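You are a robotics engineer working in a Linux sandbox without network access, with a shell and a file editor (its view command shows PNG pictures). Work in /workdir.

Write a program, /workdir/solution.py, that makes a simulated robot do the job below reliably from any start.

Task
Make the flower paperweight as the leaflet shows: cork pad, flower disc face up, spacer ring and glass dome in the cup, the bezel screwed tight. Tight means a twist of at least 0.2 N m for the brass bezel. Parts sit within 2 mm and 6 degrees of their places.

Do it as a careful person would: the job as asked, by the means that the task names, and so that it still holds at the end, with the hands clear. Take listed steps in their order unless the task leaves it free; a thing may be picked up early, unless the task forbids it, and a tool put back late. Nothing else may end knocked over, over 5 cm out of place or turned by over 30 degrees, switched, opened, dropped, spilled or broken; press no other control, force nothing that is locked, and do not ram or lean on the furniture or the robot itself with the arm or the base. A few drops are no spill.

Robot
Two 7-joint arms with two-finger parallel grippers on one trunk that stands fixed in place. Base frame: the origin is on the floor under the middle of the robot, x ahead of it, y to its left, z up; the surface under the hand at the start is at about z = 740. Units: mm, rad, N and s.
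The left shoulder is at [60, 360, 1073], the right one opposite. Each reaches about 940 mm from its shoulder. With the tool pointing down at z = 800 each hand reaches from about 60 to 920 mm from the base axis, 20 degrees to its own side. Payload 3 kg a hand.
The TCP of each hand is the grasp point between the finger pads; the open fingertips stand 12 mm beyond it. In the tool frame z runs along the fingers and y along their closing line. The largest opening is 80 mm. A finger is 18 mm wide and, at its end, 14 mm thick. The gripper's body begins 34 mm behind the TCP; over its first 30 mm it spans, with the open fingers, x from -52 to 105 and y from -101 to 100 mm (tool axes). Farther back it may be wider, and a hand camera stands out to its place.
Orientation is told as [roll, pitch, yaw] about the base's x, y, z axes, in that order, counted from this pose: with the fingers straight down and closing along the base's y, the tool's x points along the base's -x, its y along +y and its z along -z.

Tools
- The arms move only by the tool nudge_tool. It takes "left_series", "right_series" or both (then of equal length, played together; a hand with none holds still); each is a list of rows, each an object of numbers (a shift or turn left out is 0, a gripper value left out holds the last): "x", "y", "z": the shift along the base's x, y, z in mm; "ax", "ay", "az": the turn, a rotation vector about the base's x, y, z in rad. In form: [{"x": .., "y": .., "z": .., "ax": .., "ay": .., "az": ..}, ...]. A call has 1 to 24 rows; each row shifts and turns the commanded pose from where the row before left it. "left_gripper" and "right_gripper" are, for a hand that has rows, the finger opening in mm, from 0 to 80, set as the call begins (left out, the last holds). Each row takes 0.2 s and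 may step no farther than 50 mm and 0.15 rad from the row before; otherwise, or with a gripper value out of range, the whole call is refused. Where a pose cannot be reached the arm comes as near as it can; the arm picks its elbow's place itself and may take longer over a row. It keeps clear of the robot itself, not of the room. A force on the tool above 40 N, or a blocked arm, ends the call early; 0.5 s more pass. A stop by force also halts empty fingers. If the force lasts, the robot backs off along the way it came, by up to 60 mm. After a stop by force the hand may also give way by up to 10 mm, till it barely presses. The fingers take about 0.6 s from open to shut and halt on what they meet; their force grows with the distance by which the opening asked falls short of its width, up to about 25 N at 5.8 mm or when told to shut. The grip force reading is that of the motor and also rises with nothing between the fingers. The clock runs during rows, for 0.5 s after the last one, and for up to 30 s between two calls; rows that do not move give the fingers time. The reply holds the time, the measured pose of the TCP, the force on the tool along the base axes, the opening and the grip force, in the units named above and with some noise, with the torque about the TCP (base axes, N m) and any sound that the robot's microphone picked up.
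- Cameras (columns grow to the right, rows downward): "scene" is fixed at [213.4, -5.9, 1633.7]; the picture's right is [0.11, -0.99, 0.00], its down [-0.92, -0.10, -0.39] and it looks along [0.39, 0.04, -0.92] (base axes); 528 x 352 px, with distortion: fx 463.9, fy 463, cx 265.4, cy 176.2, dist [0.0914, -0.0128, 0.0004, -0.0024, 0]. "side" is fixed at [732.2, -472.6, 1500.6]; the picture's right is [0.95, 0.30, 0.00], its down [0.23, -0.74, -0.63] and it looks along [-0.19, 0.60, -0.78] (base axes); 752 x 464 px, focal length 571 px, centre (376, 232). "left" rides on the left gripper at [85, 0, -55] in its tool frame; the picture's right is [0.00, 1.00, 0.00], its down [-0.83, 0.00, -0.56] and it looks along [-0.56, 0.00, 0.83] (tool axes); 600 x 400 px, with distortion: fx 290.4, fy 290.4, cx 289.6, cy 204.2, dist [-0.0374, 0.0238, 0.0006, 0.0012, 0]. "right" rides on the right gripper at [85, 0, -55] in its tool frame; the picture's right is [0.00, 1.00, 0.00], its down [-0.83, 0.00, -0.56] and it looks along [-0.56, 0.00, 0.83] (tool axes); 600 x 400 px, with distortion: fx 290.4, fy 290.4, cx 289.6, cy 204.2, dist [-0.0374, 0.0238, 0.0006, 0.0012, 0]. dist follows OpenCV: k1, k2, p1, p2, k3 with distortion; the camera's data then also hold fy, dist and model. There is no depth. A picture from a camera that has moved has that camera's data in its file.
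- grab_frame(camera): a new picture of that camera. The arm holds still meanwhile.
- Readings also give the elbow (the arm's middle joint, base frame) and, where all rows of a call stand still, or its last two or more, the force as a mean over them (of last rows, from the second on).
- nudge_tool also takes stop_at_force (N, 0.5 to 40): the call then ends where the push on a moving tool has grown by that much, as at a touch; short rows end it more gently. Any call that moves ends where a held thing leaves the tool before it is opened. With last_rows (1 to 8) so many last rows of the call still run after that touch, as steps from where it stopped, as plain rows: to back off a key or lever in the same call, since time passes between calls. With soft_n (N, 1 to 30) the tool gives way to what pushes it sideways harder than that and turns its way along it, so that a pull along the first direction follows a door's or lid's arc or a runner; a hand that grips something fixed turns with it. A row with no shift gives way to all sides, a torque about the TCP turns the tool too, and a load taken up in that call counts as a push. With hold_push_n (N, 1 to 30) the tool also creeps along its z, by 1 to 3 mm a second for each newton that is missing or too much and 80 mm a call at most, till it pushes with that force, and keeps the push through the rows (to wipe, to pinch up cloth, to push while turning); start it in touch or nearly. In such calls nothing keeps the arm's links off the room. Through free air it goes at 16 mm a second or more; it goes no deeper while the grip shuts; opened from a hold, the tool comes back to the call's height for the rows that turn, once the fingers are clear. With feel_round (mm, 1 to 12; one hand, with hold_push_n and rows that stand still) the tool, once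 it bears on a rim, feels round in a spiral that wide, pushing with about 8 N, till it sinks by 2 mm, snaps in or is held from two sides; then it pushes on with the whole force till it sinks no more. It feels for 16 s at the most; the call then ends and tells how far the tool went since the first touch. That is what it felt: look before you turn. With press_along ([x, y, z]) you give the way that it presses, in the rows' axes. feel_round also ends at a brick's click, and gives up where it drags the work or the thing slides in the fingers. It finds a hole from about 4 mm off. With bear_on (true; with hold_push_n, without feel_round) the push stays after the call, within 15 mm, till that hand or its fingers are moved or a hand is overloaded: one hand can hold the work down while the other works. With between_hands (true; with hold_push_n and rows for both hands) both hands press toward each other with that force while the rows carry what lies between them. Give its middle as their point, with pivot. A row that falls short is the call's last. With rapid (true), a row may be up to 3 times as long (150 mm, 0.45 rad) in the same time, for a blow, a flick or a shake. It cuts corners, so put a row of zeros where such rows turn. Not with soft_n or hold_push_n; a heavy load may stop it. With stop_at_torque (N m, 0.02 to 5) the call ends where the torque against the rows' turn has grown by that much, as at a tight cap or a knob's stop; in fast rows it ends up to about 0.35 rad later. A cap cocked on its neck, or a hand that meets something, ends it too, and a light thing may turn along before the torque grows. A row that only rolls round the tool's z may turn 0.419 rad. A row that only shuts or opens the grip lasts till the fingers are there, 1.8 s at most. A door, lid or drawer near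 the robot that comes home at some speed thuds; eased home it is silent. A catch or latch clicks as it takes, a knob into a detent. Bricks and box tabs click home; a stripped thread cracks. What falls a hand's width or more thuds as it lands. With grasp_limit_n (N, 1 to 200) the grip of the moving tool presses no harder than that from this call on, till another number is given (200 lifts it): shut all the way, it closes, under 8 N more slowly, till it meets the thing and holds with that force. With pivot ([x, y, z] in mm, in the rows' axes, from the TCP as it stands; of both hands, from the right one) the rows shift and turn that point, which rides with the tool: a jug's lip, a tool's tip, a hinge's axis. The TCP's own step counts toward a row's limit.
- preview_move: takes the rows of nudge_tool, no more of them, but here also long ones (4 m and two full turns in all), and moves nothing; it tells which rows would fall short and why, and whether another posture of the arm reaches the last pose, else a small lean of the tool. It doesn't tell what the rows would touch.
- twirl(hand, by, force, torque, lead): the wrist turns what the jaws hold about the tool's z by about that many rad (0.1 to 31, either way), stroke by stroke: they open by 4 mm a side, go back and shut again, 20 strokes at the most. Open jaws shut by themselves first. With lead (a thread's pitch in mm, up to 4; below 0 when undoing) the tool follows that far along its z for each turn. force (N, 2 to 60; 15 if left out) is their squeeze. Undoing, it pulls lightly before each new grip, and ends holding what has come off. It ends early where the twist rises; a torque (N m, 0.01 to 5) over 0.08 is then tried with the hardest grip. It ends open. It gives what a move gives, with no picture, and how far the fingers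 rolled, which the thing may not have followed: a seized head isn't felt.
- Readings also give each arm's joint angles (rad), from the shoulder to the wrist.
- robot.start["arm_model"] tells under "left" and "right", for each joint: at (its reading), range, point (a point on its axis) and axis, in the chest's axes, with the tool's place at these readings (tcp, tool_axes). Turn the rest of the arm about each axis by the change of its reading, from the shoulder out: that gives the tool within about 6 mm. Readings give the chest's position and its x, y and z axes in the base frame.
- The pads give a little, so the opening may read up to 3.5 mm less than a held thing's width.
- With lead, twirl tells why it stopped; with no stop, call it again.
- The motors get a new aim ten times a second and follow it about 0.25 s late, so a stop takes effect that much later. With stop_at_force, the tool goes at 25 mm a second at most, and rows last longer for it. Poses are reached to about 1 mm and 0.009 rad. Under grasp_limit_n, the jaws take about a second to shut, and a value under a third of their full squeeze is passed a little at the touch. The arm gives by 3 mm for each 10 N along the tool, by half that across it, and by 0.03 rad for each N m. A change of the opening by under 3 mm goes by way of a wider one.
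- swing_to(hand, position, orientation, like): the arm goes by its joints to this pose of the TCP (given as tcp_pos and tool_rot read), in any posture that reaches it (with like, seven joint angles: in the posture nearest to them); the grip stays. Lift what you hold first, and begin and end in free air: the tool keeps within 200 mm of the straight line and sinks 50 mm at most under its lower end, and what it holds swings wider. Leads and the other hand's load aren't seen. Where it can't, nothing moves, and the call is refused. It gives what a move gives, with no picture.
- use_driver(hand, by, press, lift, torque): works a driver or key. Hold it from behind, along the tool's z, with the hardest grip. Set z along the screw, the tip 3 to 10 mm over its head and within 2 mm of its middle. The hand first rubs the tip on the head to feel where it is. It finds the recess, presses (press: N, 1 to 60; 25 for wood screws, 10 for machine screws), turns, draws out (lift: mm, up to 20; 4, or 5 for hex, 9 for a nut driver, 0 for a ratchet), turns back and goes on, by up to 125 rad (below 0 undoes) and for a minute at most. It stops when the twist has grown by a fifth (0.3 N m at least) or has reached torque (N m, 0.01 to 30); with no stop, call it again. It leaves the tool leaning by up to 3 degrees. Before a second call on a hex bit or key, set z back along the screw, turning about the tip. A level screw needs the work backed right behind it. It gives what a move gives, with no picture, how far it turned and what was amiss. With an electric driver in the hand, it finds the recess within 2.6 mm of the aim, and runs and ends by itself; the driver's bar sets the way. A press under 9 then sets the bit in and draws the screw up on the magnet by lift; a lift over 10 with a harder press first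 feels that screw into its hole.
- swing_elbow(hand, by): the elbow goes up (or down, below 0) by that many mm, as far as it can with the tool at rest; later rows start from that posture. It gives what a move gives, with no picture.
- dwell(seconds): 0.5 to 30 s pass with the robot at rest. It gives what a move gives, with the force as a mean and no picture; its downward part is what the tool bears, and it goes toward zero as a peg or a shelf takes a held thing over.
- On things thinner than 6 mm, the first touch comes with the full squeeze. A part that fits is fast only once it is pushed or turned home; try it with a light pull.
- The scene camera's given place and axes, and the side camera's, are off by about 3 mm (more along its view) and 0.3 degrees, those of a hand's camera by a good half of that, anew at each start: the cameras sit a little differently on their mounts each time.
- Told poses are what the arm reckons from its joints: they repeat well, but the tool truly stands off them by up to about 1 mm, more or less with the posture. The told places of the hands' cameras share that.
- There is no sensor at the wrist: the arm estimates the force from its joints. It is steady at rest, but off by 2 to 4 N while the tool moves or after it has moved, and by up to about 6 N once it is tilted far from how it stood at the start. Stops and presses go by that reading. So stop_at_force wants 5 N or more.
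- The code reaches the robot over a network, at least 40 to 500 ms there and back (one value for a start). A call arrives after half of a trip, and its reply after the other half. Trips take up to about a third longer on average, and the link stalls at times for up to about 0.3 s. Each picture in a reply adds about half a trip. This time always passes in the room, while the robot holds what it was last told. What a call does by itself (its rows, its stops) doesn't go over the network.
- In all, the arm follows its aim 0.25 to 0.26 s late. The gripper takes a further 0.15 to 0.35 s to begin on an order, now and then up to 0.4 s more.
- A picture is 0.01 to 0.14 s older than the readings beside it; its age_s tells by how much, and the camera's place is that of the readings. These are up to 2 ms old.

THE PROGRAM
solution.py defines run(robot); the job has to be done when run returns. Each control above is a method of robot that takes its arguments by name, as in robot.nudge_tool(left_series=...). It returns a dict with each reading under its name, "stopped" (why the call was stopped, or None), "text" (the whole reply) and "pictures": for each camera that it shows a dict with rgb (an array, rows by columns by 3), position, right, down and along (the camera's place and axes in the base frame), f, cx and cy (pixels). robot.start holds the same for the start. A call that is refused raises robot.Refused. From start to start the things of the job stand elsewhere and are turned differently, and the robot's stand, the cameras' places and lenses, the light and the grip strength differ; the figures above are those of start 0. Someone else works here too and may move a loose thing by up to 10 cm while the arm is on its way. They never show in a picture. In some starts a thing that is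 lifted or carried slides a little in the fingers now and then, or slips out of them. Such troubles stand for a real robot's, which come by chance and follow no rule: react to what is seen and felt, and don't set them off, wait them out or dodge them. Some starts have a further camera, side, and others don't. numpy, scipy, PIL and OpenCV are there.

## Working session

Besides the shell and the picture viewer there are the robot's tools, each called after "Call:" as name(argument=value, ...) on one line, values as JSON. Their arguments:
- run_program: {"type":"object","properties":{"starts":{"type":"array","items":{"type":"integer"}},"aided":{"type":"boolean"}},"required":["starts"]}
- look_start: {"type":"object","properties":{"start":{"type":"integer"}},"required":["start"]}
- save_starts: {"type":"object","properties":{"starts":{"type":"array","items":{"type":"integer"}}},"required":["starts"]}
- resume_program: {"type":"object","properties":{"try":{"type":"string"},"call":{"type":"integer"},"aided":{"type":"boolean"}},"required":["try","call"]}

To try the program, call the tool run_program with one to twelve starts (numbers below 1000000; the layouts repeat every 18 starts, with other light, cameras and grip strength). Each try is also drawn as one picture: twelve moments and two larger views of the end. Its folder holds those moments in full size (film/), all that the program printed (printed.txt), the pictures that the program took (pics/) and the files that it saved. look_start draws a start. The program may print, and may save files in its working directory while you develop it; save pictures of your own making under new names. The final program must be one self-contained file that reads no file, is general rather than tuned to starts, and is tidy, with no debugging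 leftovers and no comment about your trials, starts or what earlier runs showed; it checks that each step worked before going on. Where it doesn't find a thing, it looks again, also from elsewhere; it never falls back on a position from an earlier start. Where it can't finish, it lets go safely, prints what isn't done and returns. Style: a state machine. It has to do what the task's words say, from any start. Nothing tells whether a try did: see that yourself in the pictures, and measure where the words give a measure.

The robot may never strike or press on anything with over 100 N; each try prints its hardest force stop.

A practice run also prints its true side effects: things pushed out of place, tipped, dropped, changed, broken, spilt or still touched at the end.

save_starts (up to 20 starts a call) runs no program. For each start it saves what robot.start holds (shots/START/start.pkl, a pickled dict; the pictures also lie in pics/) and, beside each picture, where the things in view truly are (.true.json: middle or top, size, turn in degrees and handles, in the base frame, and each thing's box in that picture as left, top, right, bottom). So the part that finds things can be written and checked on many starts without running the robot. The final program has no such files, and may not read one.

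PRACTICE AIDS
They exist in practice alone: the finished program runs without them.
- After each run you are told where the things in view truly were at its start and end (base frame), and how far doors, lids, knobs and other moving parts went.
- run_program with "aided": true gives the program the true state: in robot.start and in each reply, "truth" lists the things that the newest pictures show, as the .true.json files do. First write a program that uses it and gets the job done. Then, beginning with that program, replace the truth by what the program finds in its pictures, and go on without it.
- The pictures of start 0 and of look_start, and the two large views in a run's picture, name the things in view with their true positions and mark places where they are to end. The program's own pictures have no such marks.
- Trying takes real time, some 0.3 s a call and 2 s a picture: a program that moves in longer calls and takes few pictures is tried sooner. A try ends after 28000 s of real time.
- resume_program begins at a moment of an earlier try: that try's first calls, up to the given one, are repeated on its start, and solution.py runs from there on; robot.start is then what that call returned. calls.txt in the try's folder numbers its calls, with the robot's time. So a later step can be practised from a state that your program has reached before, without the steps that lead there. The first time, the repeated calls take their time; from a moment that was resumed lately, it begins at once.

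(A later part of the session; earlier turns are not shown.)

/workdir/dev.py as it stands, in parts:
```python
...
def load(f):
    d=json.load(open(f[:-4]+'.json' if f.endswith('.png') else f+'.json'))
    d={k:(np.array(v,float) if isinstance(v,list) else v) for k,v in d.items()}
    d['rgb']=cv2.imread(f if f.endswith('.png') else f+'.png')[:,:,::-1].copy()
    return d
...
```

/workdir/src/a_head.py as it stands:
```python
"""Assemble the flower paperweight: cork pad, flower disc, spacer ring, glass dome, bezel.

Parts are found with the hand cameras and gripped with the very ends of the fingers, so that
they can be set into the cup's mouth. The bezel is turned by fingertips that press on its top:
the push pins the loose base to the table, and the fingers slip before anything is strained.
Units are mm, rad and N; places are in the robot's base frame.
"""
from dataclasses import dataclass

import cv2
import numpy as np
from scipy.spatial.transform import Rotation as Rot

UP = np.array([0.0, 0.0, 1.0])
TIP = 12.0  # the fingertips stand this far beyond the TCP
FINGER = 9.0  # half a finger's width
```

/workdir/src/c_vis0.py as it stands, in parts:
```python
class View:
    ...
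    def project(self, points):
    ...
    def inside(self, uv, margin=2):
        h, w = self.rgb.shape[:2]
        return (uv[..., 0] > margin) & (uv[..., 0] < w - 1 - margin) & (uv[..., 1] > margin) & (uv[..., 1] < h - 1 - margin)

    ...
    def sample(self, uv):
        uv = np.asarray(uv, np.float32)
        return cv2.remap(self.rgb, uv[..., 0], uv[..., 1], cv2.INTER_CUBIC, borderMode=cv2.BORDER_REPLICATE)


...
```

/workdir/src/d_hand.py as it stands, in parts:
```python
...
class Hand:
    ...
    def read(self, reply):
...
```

```bash
cd /workdir && sed -n 150,400p summ.txt | grep -v -E "letter|fern|chase" | cut -c1-110; cat > v1.py <<'E'
import pickle,cv2,numpy as np,sys
rows=[]
for s in (1,4,7,9,11,12):
    log=pickle.load(open(f'runs/016_start{s}/log.pkl','rb'))
    ims=[np.asarray(l['pic']['rgb'])[::-1,::-1,::-1] for l in log if l['tag']=='survey']
    rows.append(np.hstack([cv2.resize(i,(450,300),interpolation=cv2.INTER_AREA) for i in ims]))
cv2.imwrite('pics/sv.png',np.vstack(rows))
E
python v1.py
```

```text
    disc rest [712.0, 200.0, 746.0] [32.0, 240.0, 12.0] -76.0 0 [740.0, 752.0]
== 12 ['scene', 'right', 'left', 'side'] [611.6, 159.2, 1028.7] [0.002, -0.004, -0.003] [546.7, -408.4, 1070.9
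    marble base [579.0, -271.0, 757.0] [120.0, 60.0, 35.0] -7.0 0 [740.0, 775.0]
    cork pad [621.0, 63.0, 754.0] [44.0, 44.0, 5.0] -69.0 0 [752.0, 757.0]
    flower disc [550.0, 37.0, 753.0] [44.0, 44.0, 2.0] -69.0 0 [752.0, 754.0]
    spacer ring [691.0, 89.0, 753.0] [44.0, 44.0, 3.0] -69.0 0 [752.0, 755.0]
    glass dome [607.0, -68.0, 755.0] [44.0, 44.0, 30.0] 48.0 0 [740.0, 770.0]
    brass bezel [513.0, -143.0, 746.0] [59.0, 59.0, 12.0] -126.0 0 [740.0, 751.0]
    disc rest [621.0, 63.0, 746.0] [32.0, 240.0, 12.0] -69.0 0 [740.0, 752.0]
    leaflet [847.0, -580.0, 873.0] [420.0, 193.0, 265.0] -90.0 0 [740.0, 1005.0]
== 13 ['scene', 'right', 'left', 'side'] [530.0, 147.8, 1034.0] [0.0, 0.0, -0.002] [525.6, -310.8, 1078.6] [0.
    marble base [573.0, -43.0, 757.0] [120.0, 60.0, 35.0] 143.0 0 [740.0, 775.0]
    cork pad [596.0, 140.0, 754.0] [44.0, 44.0, 5.0] -62.0 0 [752.0, 757.0]
    flower disc [530.0, 104.0, 753.0] [44.0, 44.0, 2.0] -62.0 0 [752.0, 754.0]
    spacer ring [662.0, 176.0, 753.0] [44.0, 44.0, 3.0] -62.0 0 [752.0, 755.0]
    glass dome [503.0, -194.0, 755.0] [44.0, 44.0, 30.0] -147.0 0 [740.0, 770.0]
    brass bezel [699.0, -215.0, 746.0] [59.0, 59.0, 12.0] -96.0 0 [740.0, 751.0]
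    disc rest [596.0, 140.0, 746.0] [32.0, 240.0, 12.0] -62.0 0 [740.0, 752.0]
    leaflet [844.0, 10.0, 873.0] [420.0, 193.0, 265.0] -90.0 0 [740.0, 1005.0]
== 14 ['scene', 'right', 'left', 'side'] [673.1, 173.8, 993.8] [0.0, 0.0, 0.0] [442.7, -263.8, 983.5] [0.0, 0.
    marble base [757.0, -105.0, 757.0] [120.0, 60.0, 35.0] -62.0 0 [740.0, 775.0]
    cork pad [769.0, 71.0, 754.0] [44.0, 44.0, 5.0] -73.0 0 [752.0, 757.0]
    flower disc [697.0, 49.0, 753.0] [44.0, 44.0, 2.0] -73.0 0 [752.0, 754.0]
    spacer ring [840.0, 93.0, 753.0] [44.0, 44.0, 3.0] -73.0 0 [752.0, 755.0]
    glass dome [710.0, -251.0, 755.0] [44.0, 44.0, 30.0] -34.0 0 [740.0, 770.0]
    brass bezel [640.0, -125.0, 746.0] [59.0, 59.0, 12.0] 45.0 0 [740.0, 751.0]
    disc rest [769.0, 71.0, 746.0] [32.0, 240.0, 12.0] -73.0 0 [740.0, 752.0]
    leaflet [994.0, -40.0, 873.0] [420.0, 193.0, 265.0] -90.0 0 [740.0, 1005.0]
== 15 ['scene', 'right', 'left', 'side'] [546.1, 158.1, 1080.0] [0.0, 0.0, 0.0] [559.1, -340.0, 991.8] [0.0, 0
    marble base [676.0, -198.0, 757.0] [120.0, 60.0, 35.0] -67.0 0 [740.0, 775.0]
    cork pad [650.0, 190.0, 754.0] [44.0, 44.0, 5.0] -98.0 0 [752.0, 757.0]
    flower disc [575.0, 200.0, 753.0] [44.0, 44.0, 2.0] -98.0 0 [752.0, 754.0]
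    spacer ring [724.0, 179.0, 753.0] [44.0, 44.0, 3.0] -98.0 0 [752.0, 755.0]
    glass dome [691.0, -64.0, 755.0] [44.0, 44.0, 30.0] -122.0 0 [740.0, 770.0]
    brass bezel [567.0, 80.0, 746.0] [59.0, 59.0, 12.0] 137.0 0 [740.0, 751.0]
    disc rest [650.0, 190.0, 746.0] [32.0, 240.0, 12.0] -98.0 0 [740.0, 752.0]
    leaflet [897.0, -530.0, 873.0] [420.0, 193.0, 265.0] -90.0 0 [740.0, 1005.0]
== 16 ['scene', 'right', 'left', 'side'] [483.0, 256.0, 1009.0] [0.001, 0.002, -0.002] [563.0, -155.2, 1043.7]
    marble base [747.0, 90.0, 757.0] [120.0, 60.0, 35.0] 101.0 0 [740.0, 775.0]
    cork pad [760.0, 229.0, 754.0] [44.0, 44.0, 5.0] -96.0 0 [752.0, 757.0]
    flower disc [686.0, 236.0, 753.0] [44.0, 44.0, 2.0] -96.0 0 [752.0, 754.0]
    spacer ring [835.0, 221.0, 753.0] [44.0, 44.0, 3.0] -96.0 0 [752.0, 755.0]
    glass dome [840.0, -110.0, 755.0] [44.0, 44.0, 30.0] 62.0 0 [740.0, 770.0]
    brass bezel [693.0, -32.0, 746.0] [59.0, 59.0, 12.0] -140.0 0 [740.0, 751.0]
    disc rest [760.0, 229.0, 746.0] [32.0, 240.0, 12.0] -96.0 0 [740.0, 752.0]
== 17 ['scene', 'right', 'left', 'side'] [611.8, 338.8, 1058.9] [0.0, 0.0, 0.0] [545.1, -197.9, 1083.2] [-0.00
    marble base [586.0, 67.0, 757.0] [120.0, 60.0, 35.0] -106.0 0 [740.0, 775.0]
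    cork pad [670.0, 218.0, 754.0] [44.0, 44.0, 5.0] -72.0 0 [752.0, 757.0]
    flower disc [598.0, 195.0, 753.0] [44.0, 44.0, 2.0] -72.0 0 [752.0, 754.0]
    spacer ring [741.0, 241.0, 753.0] [44.0, 44.0, 3.0] -72.0 0 [752.0, 755.0]
    glass dome [663.0, -132.0, 755.0] [44.0, 44.0, 30.0] -137.0 0 [740.0, 770.0]
    brass bezel [556.0, -122.0, 746.0] [59.0, 59.0, 12.0] 170.0 0 [740.0, 751.0]
    disc rest [670.0, 218.0, 746.0] [32.0, 240.0, 12.0] -72.0 0 [740.0, 752.0]
```

View /workdir/pics/sv.png

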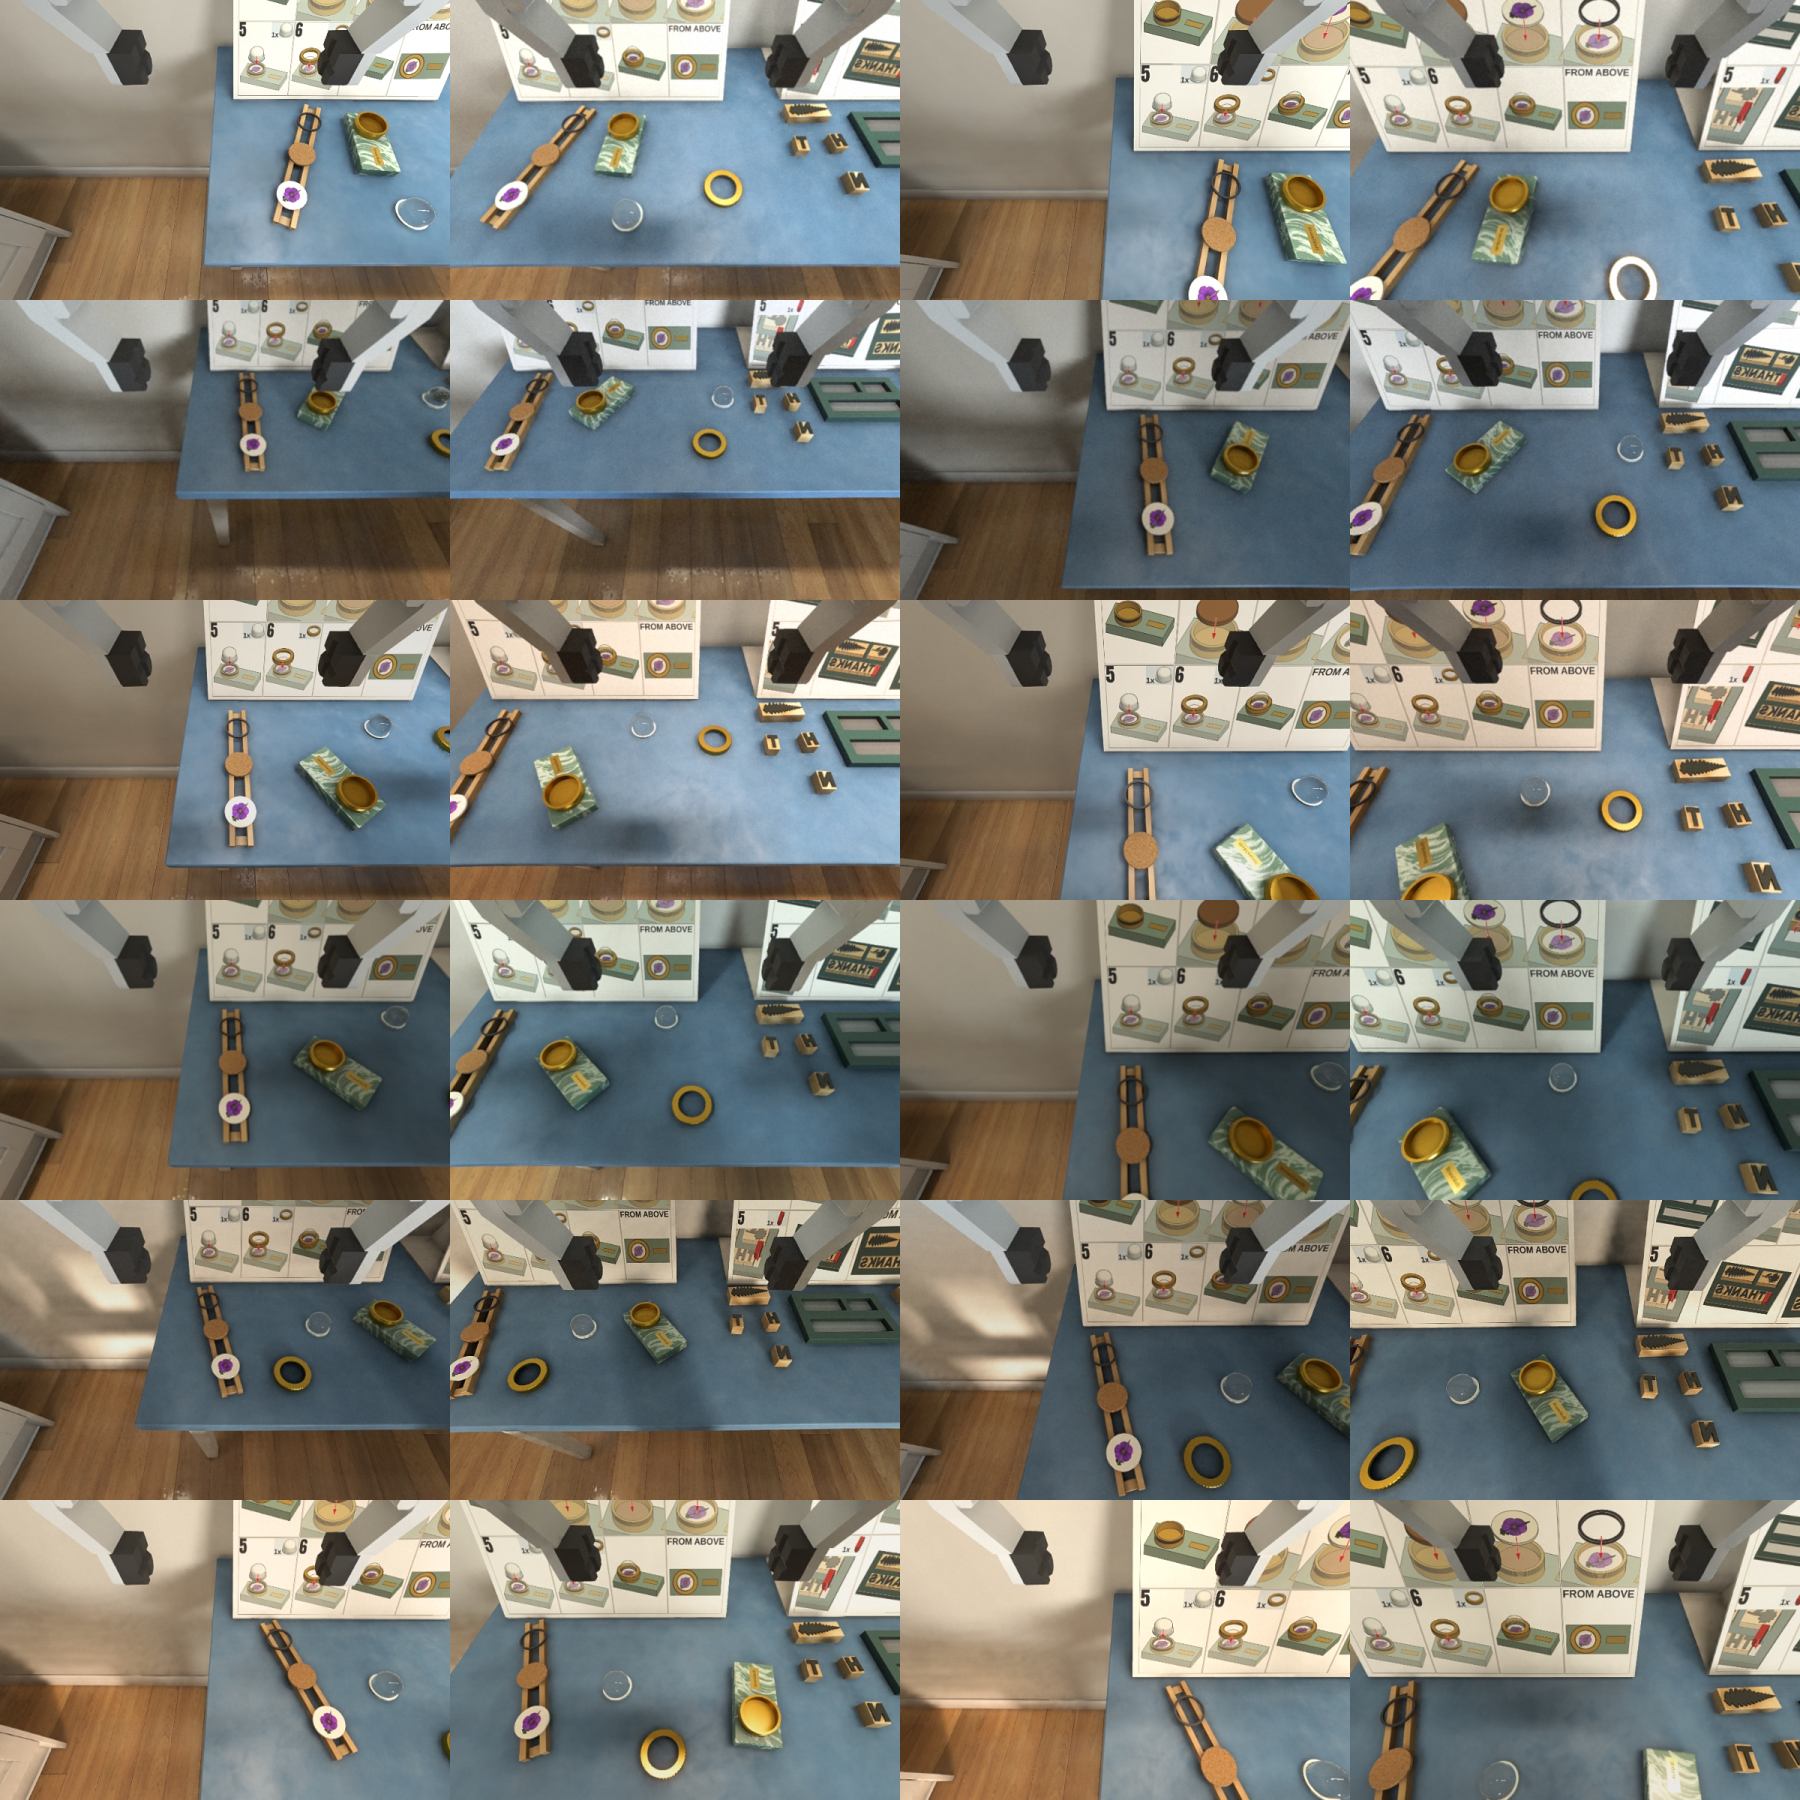

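```bash
cd /workdir && cat > v1.py <<'E'
import pickle,cv2,numpy as np,sys
rows=[]
for s in (1,4,7,9,11,12):
    log=pickle.load(open(f'runs/016_start{s}/log.pkl','rb'))
    ims=[np.asarray(l['pic']['rgb'])[::-1,::-1,::-1][40:280,170:450] for l in log if l['tag']!='survey']
    rows.append(np.hstack(ims))
cv2.imwrite('pics/sv.png',np.vstack(rows))
E
python v1.py; ls runs/016_start4 runs/016_start4/film; ls shots/3 shots/3/pics; python -c "
import pickle;d=pickle.load(open('shots/3/start.pkl','rb'));print(d.keys());print({k:(v if k!='rgb' else v.shape) for k,v in d['pictures']['left'].items()})"; head -c 700 shots/3/pics/*left.true.json
```

```text
runs/016_start4:
calls.txt
film
film.png
log.pkl
pics
printed.txt
solution.py

runs/016_start4/film:
00_0s.png
01_7s.png
02_7s.png
03_12s.png
04_18s.png
05_24s.png
06_24s.png
07_29s.png
08_36s.png
09_41s.png
10_41s.png
11_41s.png
shots/3:
pics
start.pkl

shots/3/pics:
000_left.json
000_left.png
000_left.true.json
000_right.json
000_right.png
000_right.true.json
000_scene.json
000_scene.png
000_scene.true.json
000_side.json
000_side.png
000_side.true.json
dict_keys(['stopped', 'text', 't', 'left_tcp_pos', 'left_tool_rot', 'left_ft_force', 'left_ft_torque', 'left_width', 'left_gripper_force', 'left_joint angles', 'left_elbow', 'right_tcp_pos', 'right_tool_rot', 'right_ft_force', 'right_ft_torque', 'right_width', 'right_gripper_force', 'right_joint angles', 'right_elbow', 'chest position', 'chest axes', 'pictures', 'arm_model'])
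{'position': array([ 476.3,  241. , 1039.3]), 'right': array([-3.e-04,  1.e+00,  9.e-04]), 'down': array([ 8.268e-01, -3.000e-04,  5.626e-01]), 'along': array([ 0.5626,  0.0009, -0.8268]), 'f': 290.4, 'cx': 289.6, 'cy': 204.2, 'fy': 290.4, 'dist': array([-0.0374,  0.0238,  0.0006,  0.0012,  0.    ]), 'model': 'radial', 'age_s': 0.034, 'rgb': (400, 600, 3)}
{"time_s": 0.0, "things": [{"name": "marble base", "centre": [673.0, 39.0, 757.0], "size": [120.0, 60.0, 35.0], "yaw": -141.0, "tilt": 0, "foot_top_z": [740.0, 775.0], "box": [59, 153, 180, 251]}, {"name": "cork pad", "centre": [710.0, 194.0, 754.0], "size": [44.0, 44.0, 5.0], "yaw": -92.0, "tilt": 0, "foot_top_z": [752.0, 757.0], "box": [235, 218, 271, 246]}, {"name": "flower disc", "centre": [635.0, 197.0, 753.0], "size": [44.0, 44.0, 2.0], "yaw": -92.0, "tilt": 0, "foot_top_z": [752.0, 754.0], "box": [231, 161, 271, 197]}, {"name": "spacer ring", "centre": [785.0, 192.0, 753.0], "size": [44.0, 44.0, 3.0], "yaw": -92.0, "tilt": 0, "foot_top_z": [752.0, 755.0], "box": [239, 261, 271, 285]},
```

View /workdir/pics/sv.png

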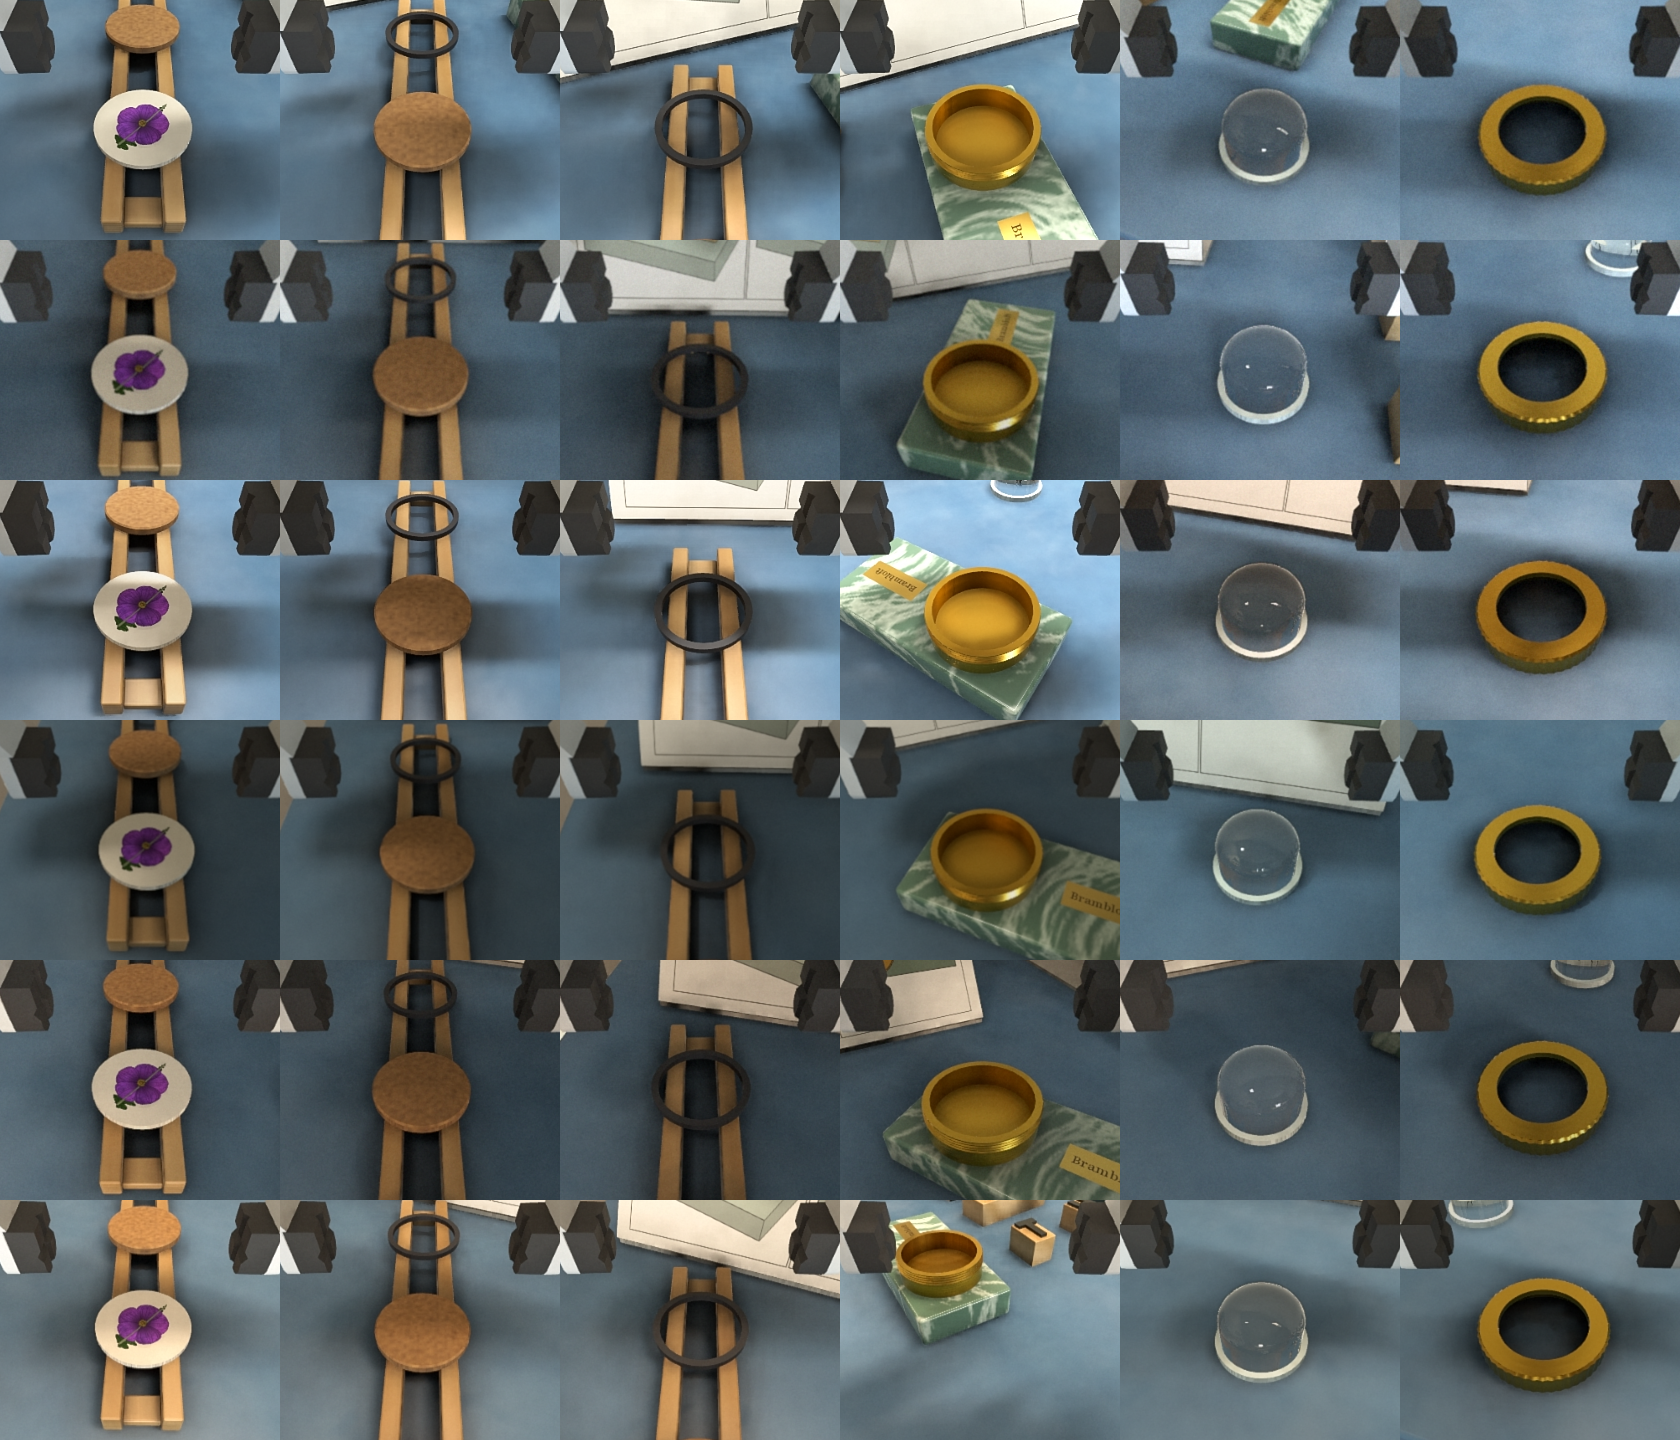

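```bash
cd /workdir && python - <<'E'
import cv2,numpy as np
a=cv2.imread('runs/016_start4/film/05_24s.png');b=cv2.imread('runs/016_start4/film/11_41s.png');print(a.shape)
cv2.imwrite('pics/g.png',np.hstack([a,b]))
E
```

```text
(400, 640, 3)
```

View /workdir/pics/g.png

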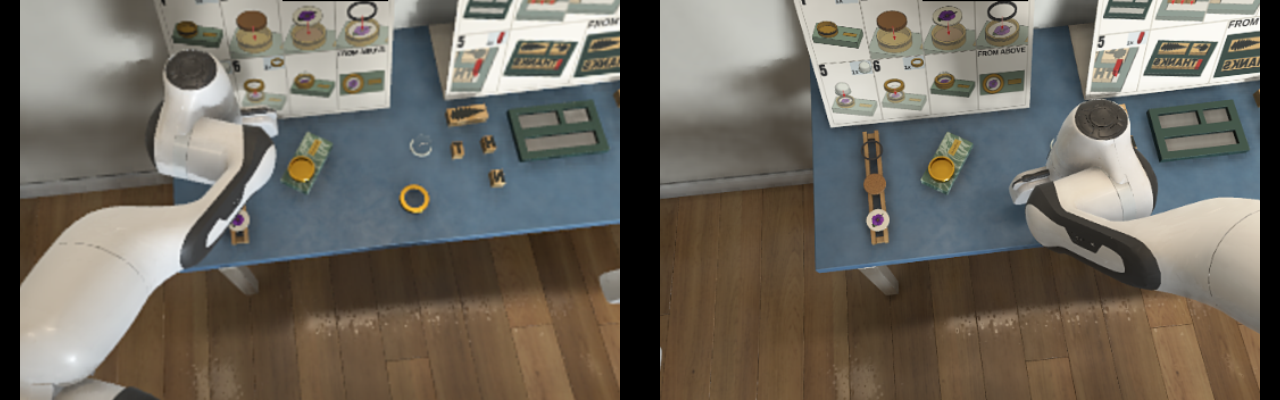

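```bash
cd /workdir && cat > data.py <<'E'
import pickle,json,glob,numpy as np
NAMES={'marble base':'cup','cork pad':'cork','flower disc':'flower','spacer ring':'ring','glass dome':'dome','brass bezel':'bezel'}
def tr(things):
    out={}
    for t in things:
        n=NAMES.get(t['name'],t['name']); c=np.array(t['centre'],float); y=np.radians(t['yaw'])
        if n=='cup': c[:2]-=24*np.array([np.cos(y),np.sin(y)])
        c[2]=t['foot_top_z'][1]
        if n=='leaflet' and c[1]<-300: n='leaflet2'
        out[n]=(c,y)
    return out
def starts():
    for s in range(18):
        d=pickle.load(open(f'shots/{s}/start.pkl','rb')); T={}
        for f in glob.glob(f'shots/{s}/pics/*.true.json'): T.update(tr(json.load(open(f))['things']))
        yield s,d,T
def logs(run='016'):
    for f in sorted(glob.glob(f'runs/{run}_start*/log.pkl')):
        yield int(f.split('start')[1].split('/')[0]),pickle.load(open(f,'rb'))
E
cat > t4.py <<'E'
exec(open('src/a_head.py').read()+open('src/c_vis0.py').read())
from data import *
views=[]
for s,d,T in starts():
    for h in('left','right'): views.append((View(d['pictures'][h]),T,'far'))
for s,log in logs():
    for l in log: views.append((View(l['pic']),tr(l['truth'].values()),'far' if l['tag']=='survey' else 'near'))
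def lc(rgb):
    l=np.log(np.maximum(rgb,0)+8); return np.stack([l[...,0]-l[...,1],l[...,2]-l[...,1],l[...,1]],-1)
t=np.linspace(0,2*np.pi,48,endpoint=False); circ=np.stack([np.cos(t),np.sin(t),0*t],1)
S={}
for v,T,k in views:
    X,Y=np.meshgrid(np.arange(500,745,5.),np.arange(-350,300,5.)); uv=v.project(np.stack([X,Y,740+0*X],-1)); ok=v.inside(uv)
    if ok.sum()<50: continue
    tab=np.median(lc(v.sample(uv))[ok],0); S.setdefault('table abs',[]).append(tab)
    for n,rs,dz in(('cork',(6,14),0),('flower',(5,),0),('flower',(19,),0),('ring',(20.5,),0),('cup',(24.2,),0),('cup',(8,),-10),('bezel',(24.5,),0),('bezel',(8,),0),('dome',(10,),-12),('dome',(40,),-30),('cup',(28,),-15)):
        if n not in T: continue
        c=T[n][0]+dz*UP
        if rs==(28,): c=c+40*np.array([np.cos(T[n][1]),np.sin(T[n][1]),0]); rr=(22,)
        else: rr=rs
        uv=v.project(np.stack([c+r*circ for r in rr]))
        if not v.inside(uv).all() or uv[...,1].max()>285: continue
        S.setdefault(f'{n}{rs}',[]).append(np.median(lc(v.sample(uv)).reshape(-1,3),0)-tab)
np.set_printoptions(precision=2,suppress=True,linewidth=200)
for k,a in S.items():
    a=np.array(a); print(f'{k:16}',len(a),*[np.percentile(a[:,i],[0,5,50,95,100]) for i in range(3)])
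E
python t4.py
```

```text
table abs        95 [-0.27 -0.25 -0.18 -0.11 -0.08] [0.03 0.04 0.11 0.15 0.18] [4.21 4.37 4.84 5.08 5.27]
cork(6, 14)      52 [0.42 0.45 0.49 0.53 0.54] [-0.61 -0.6  -0.57 -0.55 -0.53] [-0.44 -0.19  0.01  0.16  0.19]
ring(20.5,)      51 [0.15 0.19 0.26 0.36 0.4 ] [-0.39 -0.37 -0.21 -0.12 -0.11] [-0.98 -0.89 -0.51 -0.14  0.06]
cup(24.2,)       54 [0.34 0.35 0.44 0.49 0.51] [-1.36 -1.25 -1.02 -0.72 -0.67] [-0.53 -0.46 -0.11  0.23  0.38]
cup(8,)          56 [0.36 0.45 0.51 0.53 0.55] [-1.36 -1.34 -1.26 -1.18 -0.91] [-0.6  -0.4  -0.17  0.22  0.47]
cup(28,)         56 [0.07 0.11 0.14 0.2  0.32] [-0.74 -0.48 -0.33 -0.29 -0.26] [-0.35 -0.08  0.15  0.28  0.45]
bezel(24.5,)     40 [0.26 0.37 0.43 0.48 0.49] [-1.26 -1.24 -1.11 -0.82 -0.59] [-0.28 -0.09  0.16  0.37  0.6 ]
bezel(8,)        42 [-0.05 -0.04  0.02  0.08  0.09] [-0.07 -0.04 -0.    0.03  0.04] [-1.15 -1.13 -0.38 -0.02  0.07]
dome(10,)        55 [-0.07 -0.03  0.04  0.09  0.1 ] [-0.13 -0.07 -0.03  0.01  0.03] [-0.48 -0.31 -0.    0.08  0.16]
dome(40,)        47 [-0.09 -0.07 -0.01  0.01  0.02] [-0.02 -0.    0.01  0.04  0.04] [-0.23 -0.16  0.02  0.13  0.18]
flower(5,)       50 [0.69 0.75 0.82 0.92 0.94] [0.46 0.56 0.65 0.72 0.77] [-1.32 -0.96 -0.65 -0.44 -0.41]
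flower(19,)      40 [0.1  0.16 0.22 0.27 0.27] [-0.25 -0.25 -0.21 -0.12 -0.11] [0.17 0.42 0.6  0.79 0.84]
```

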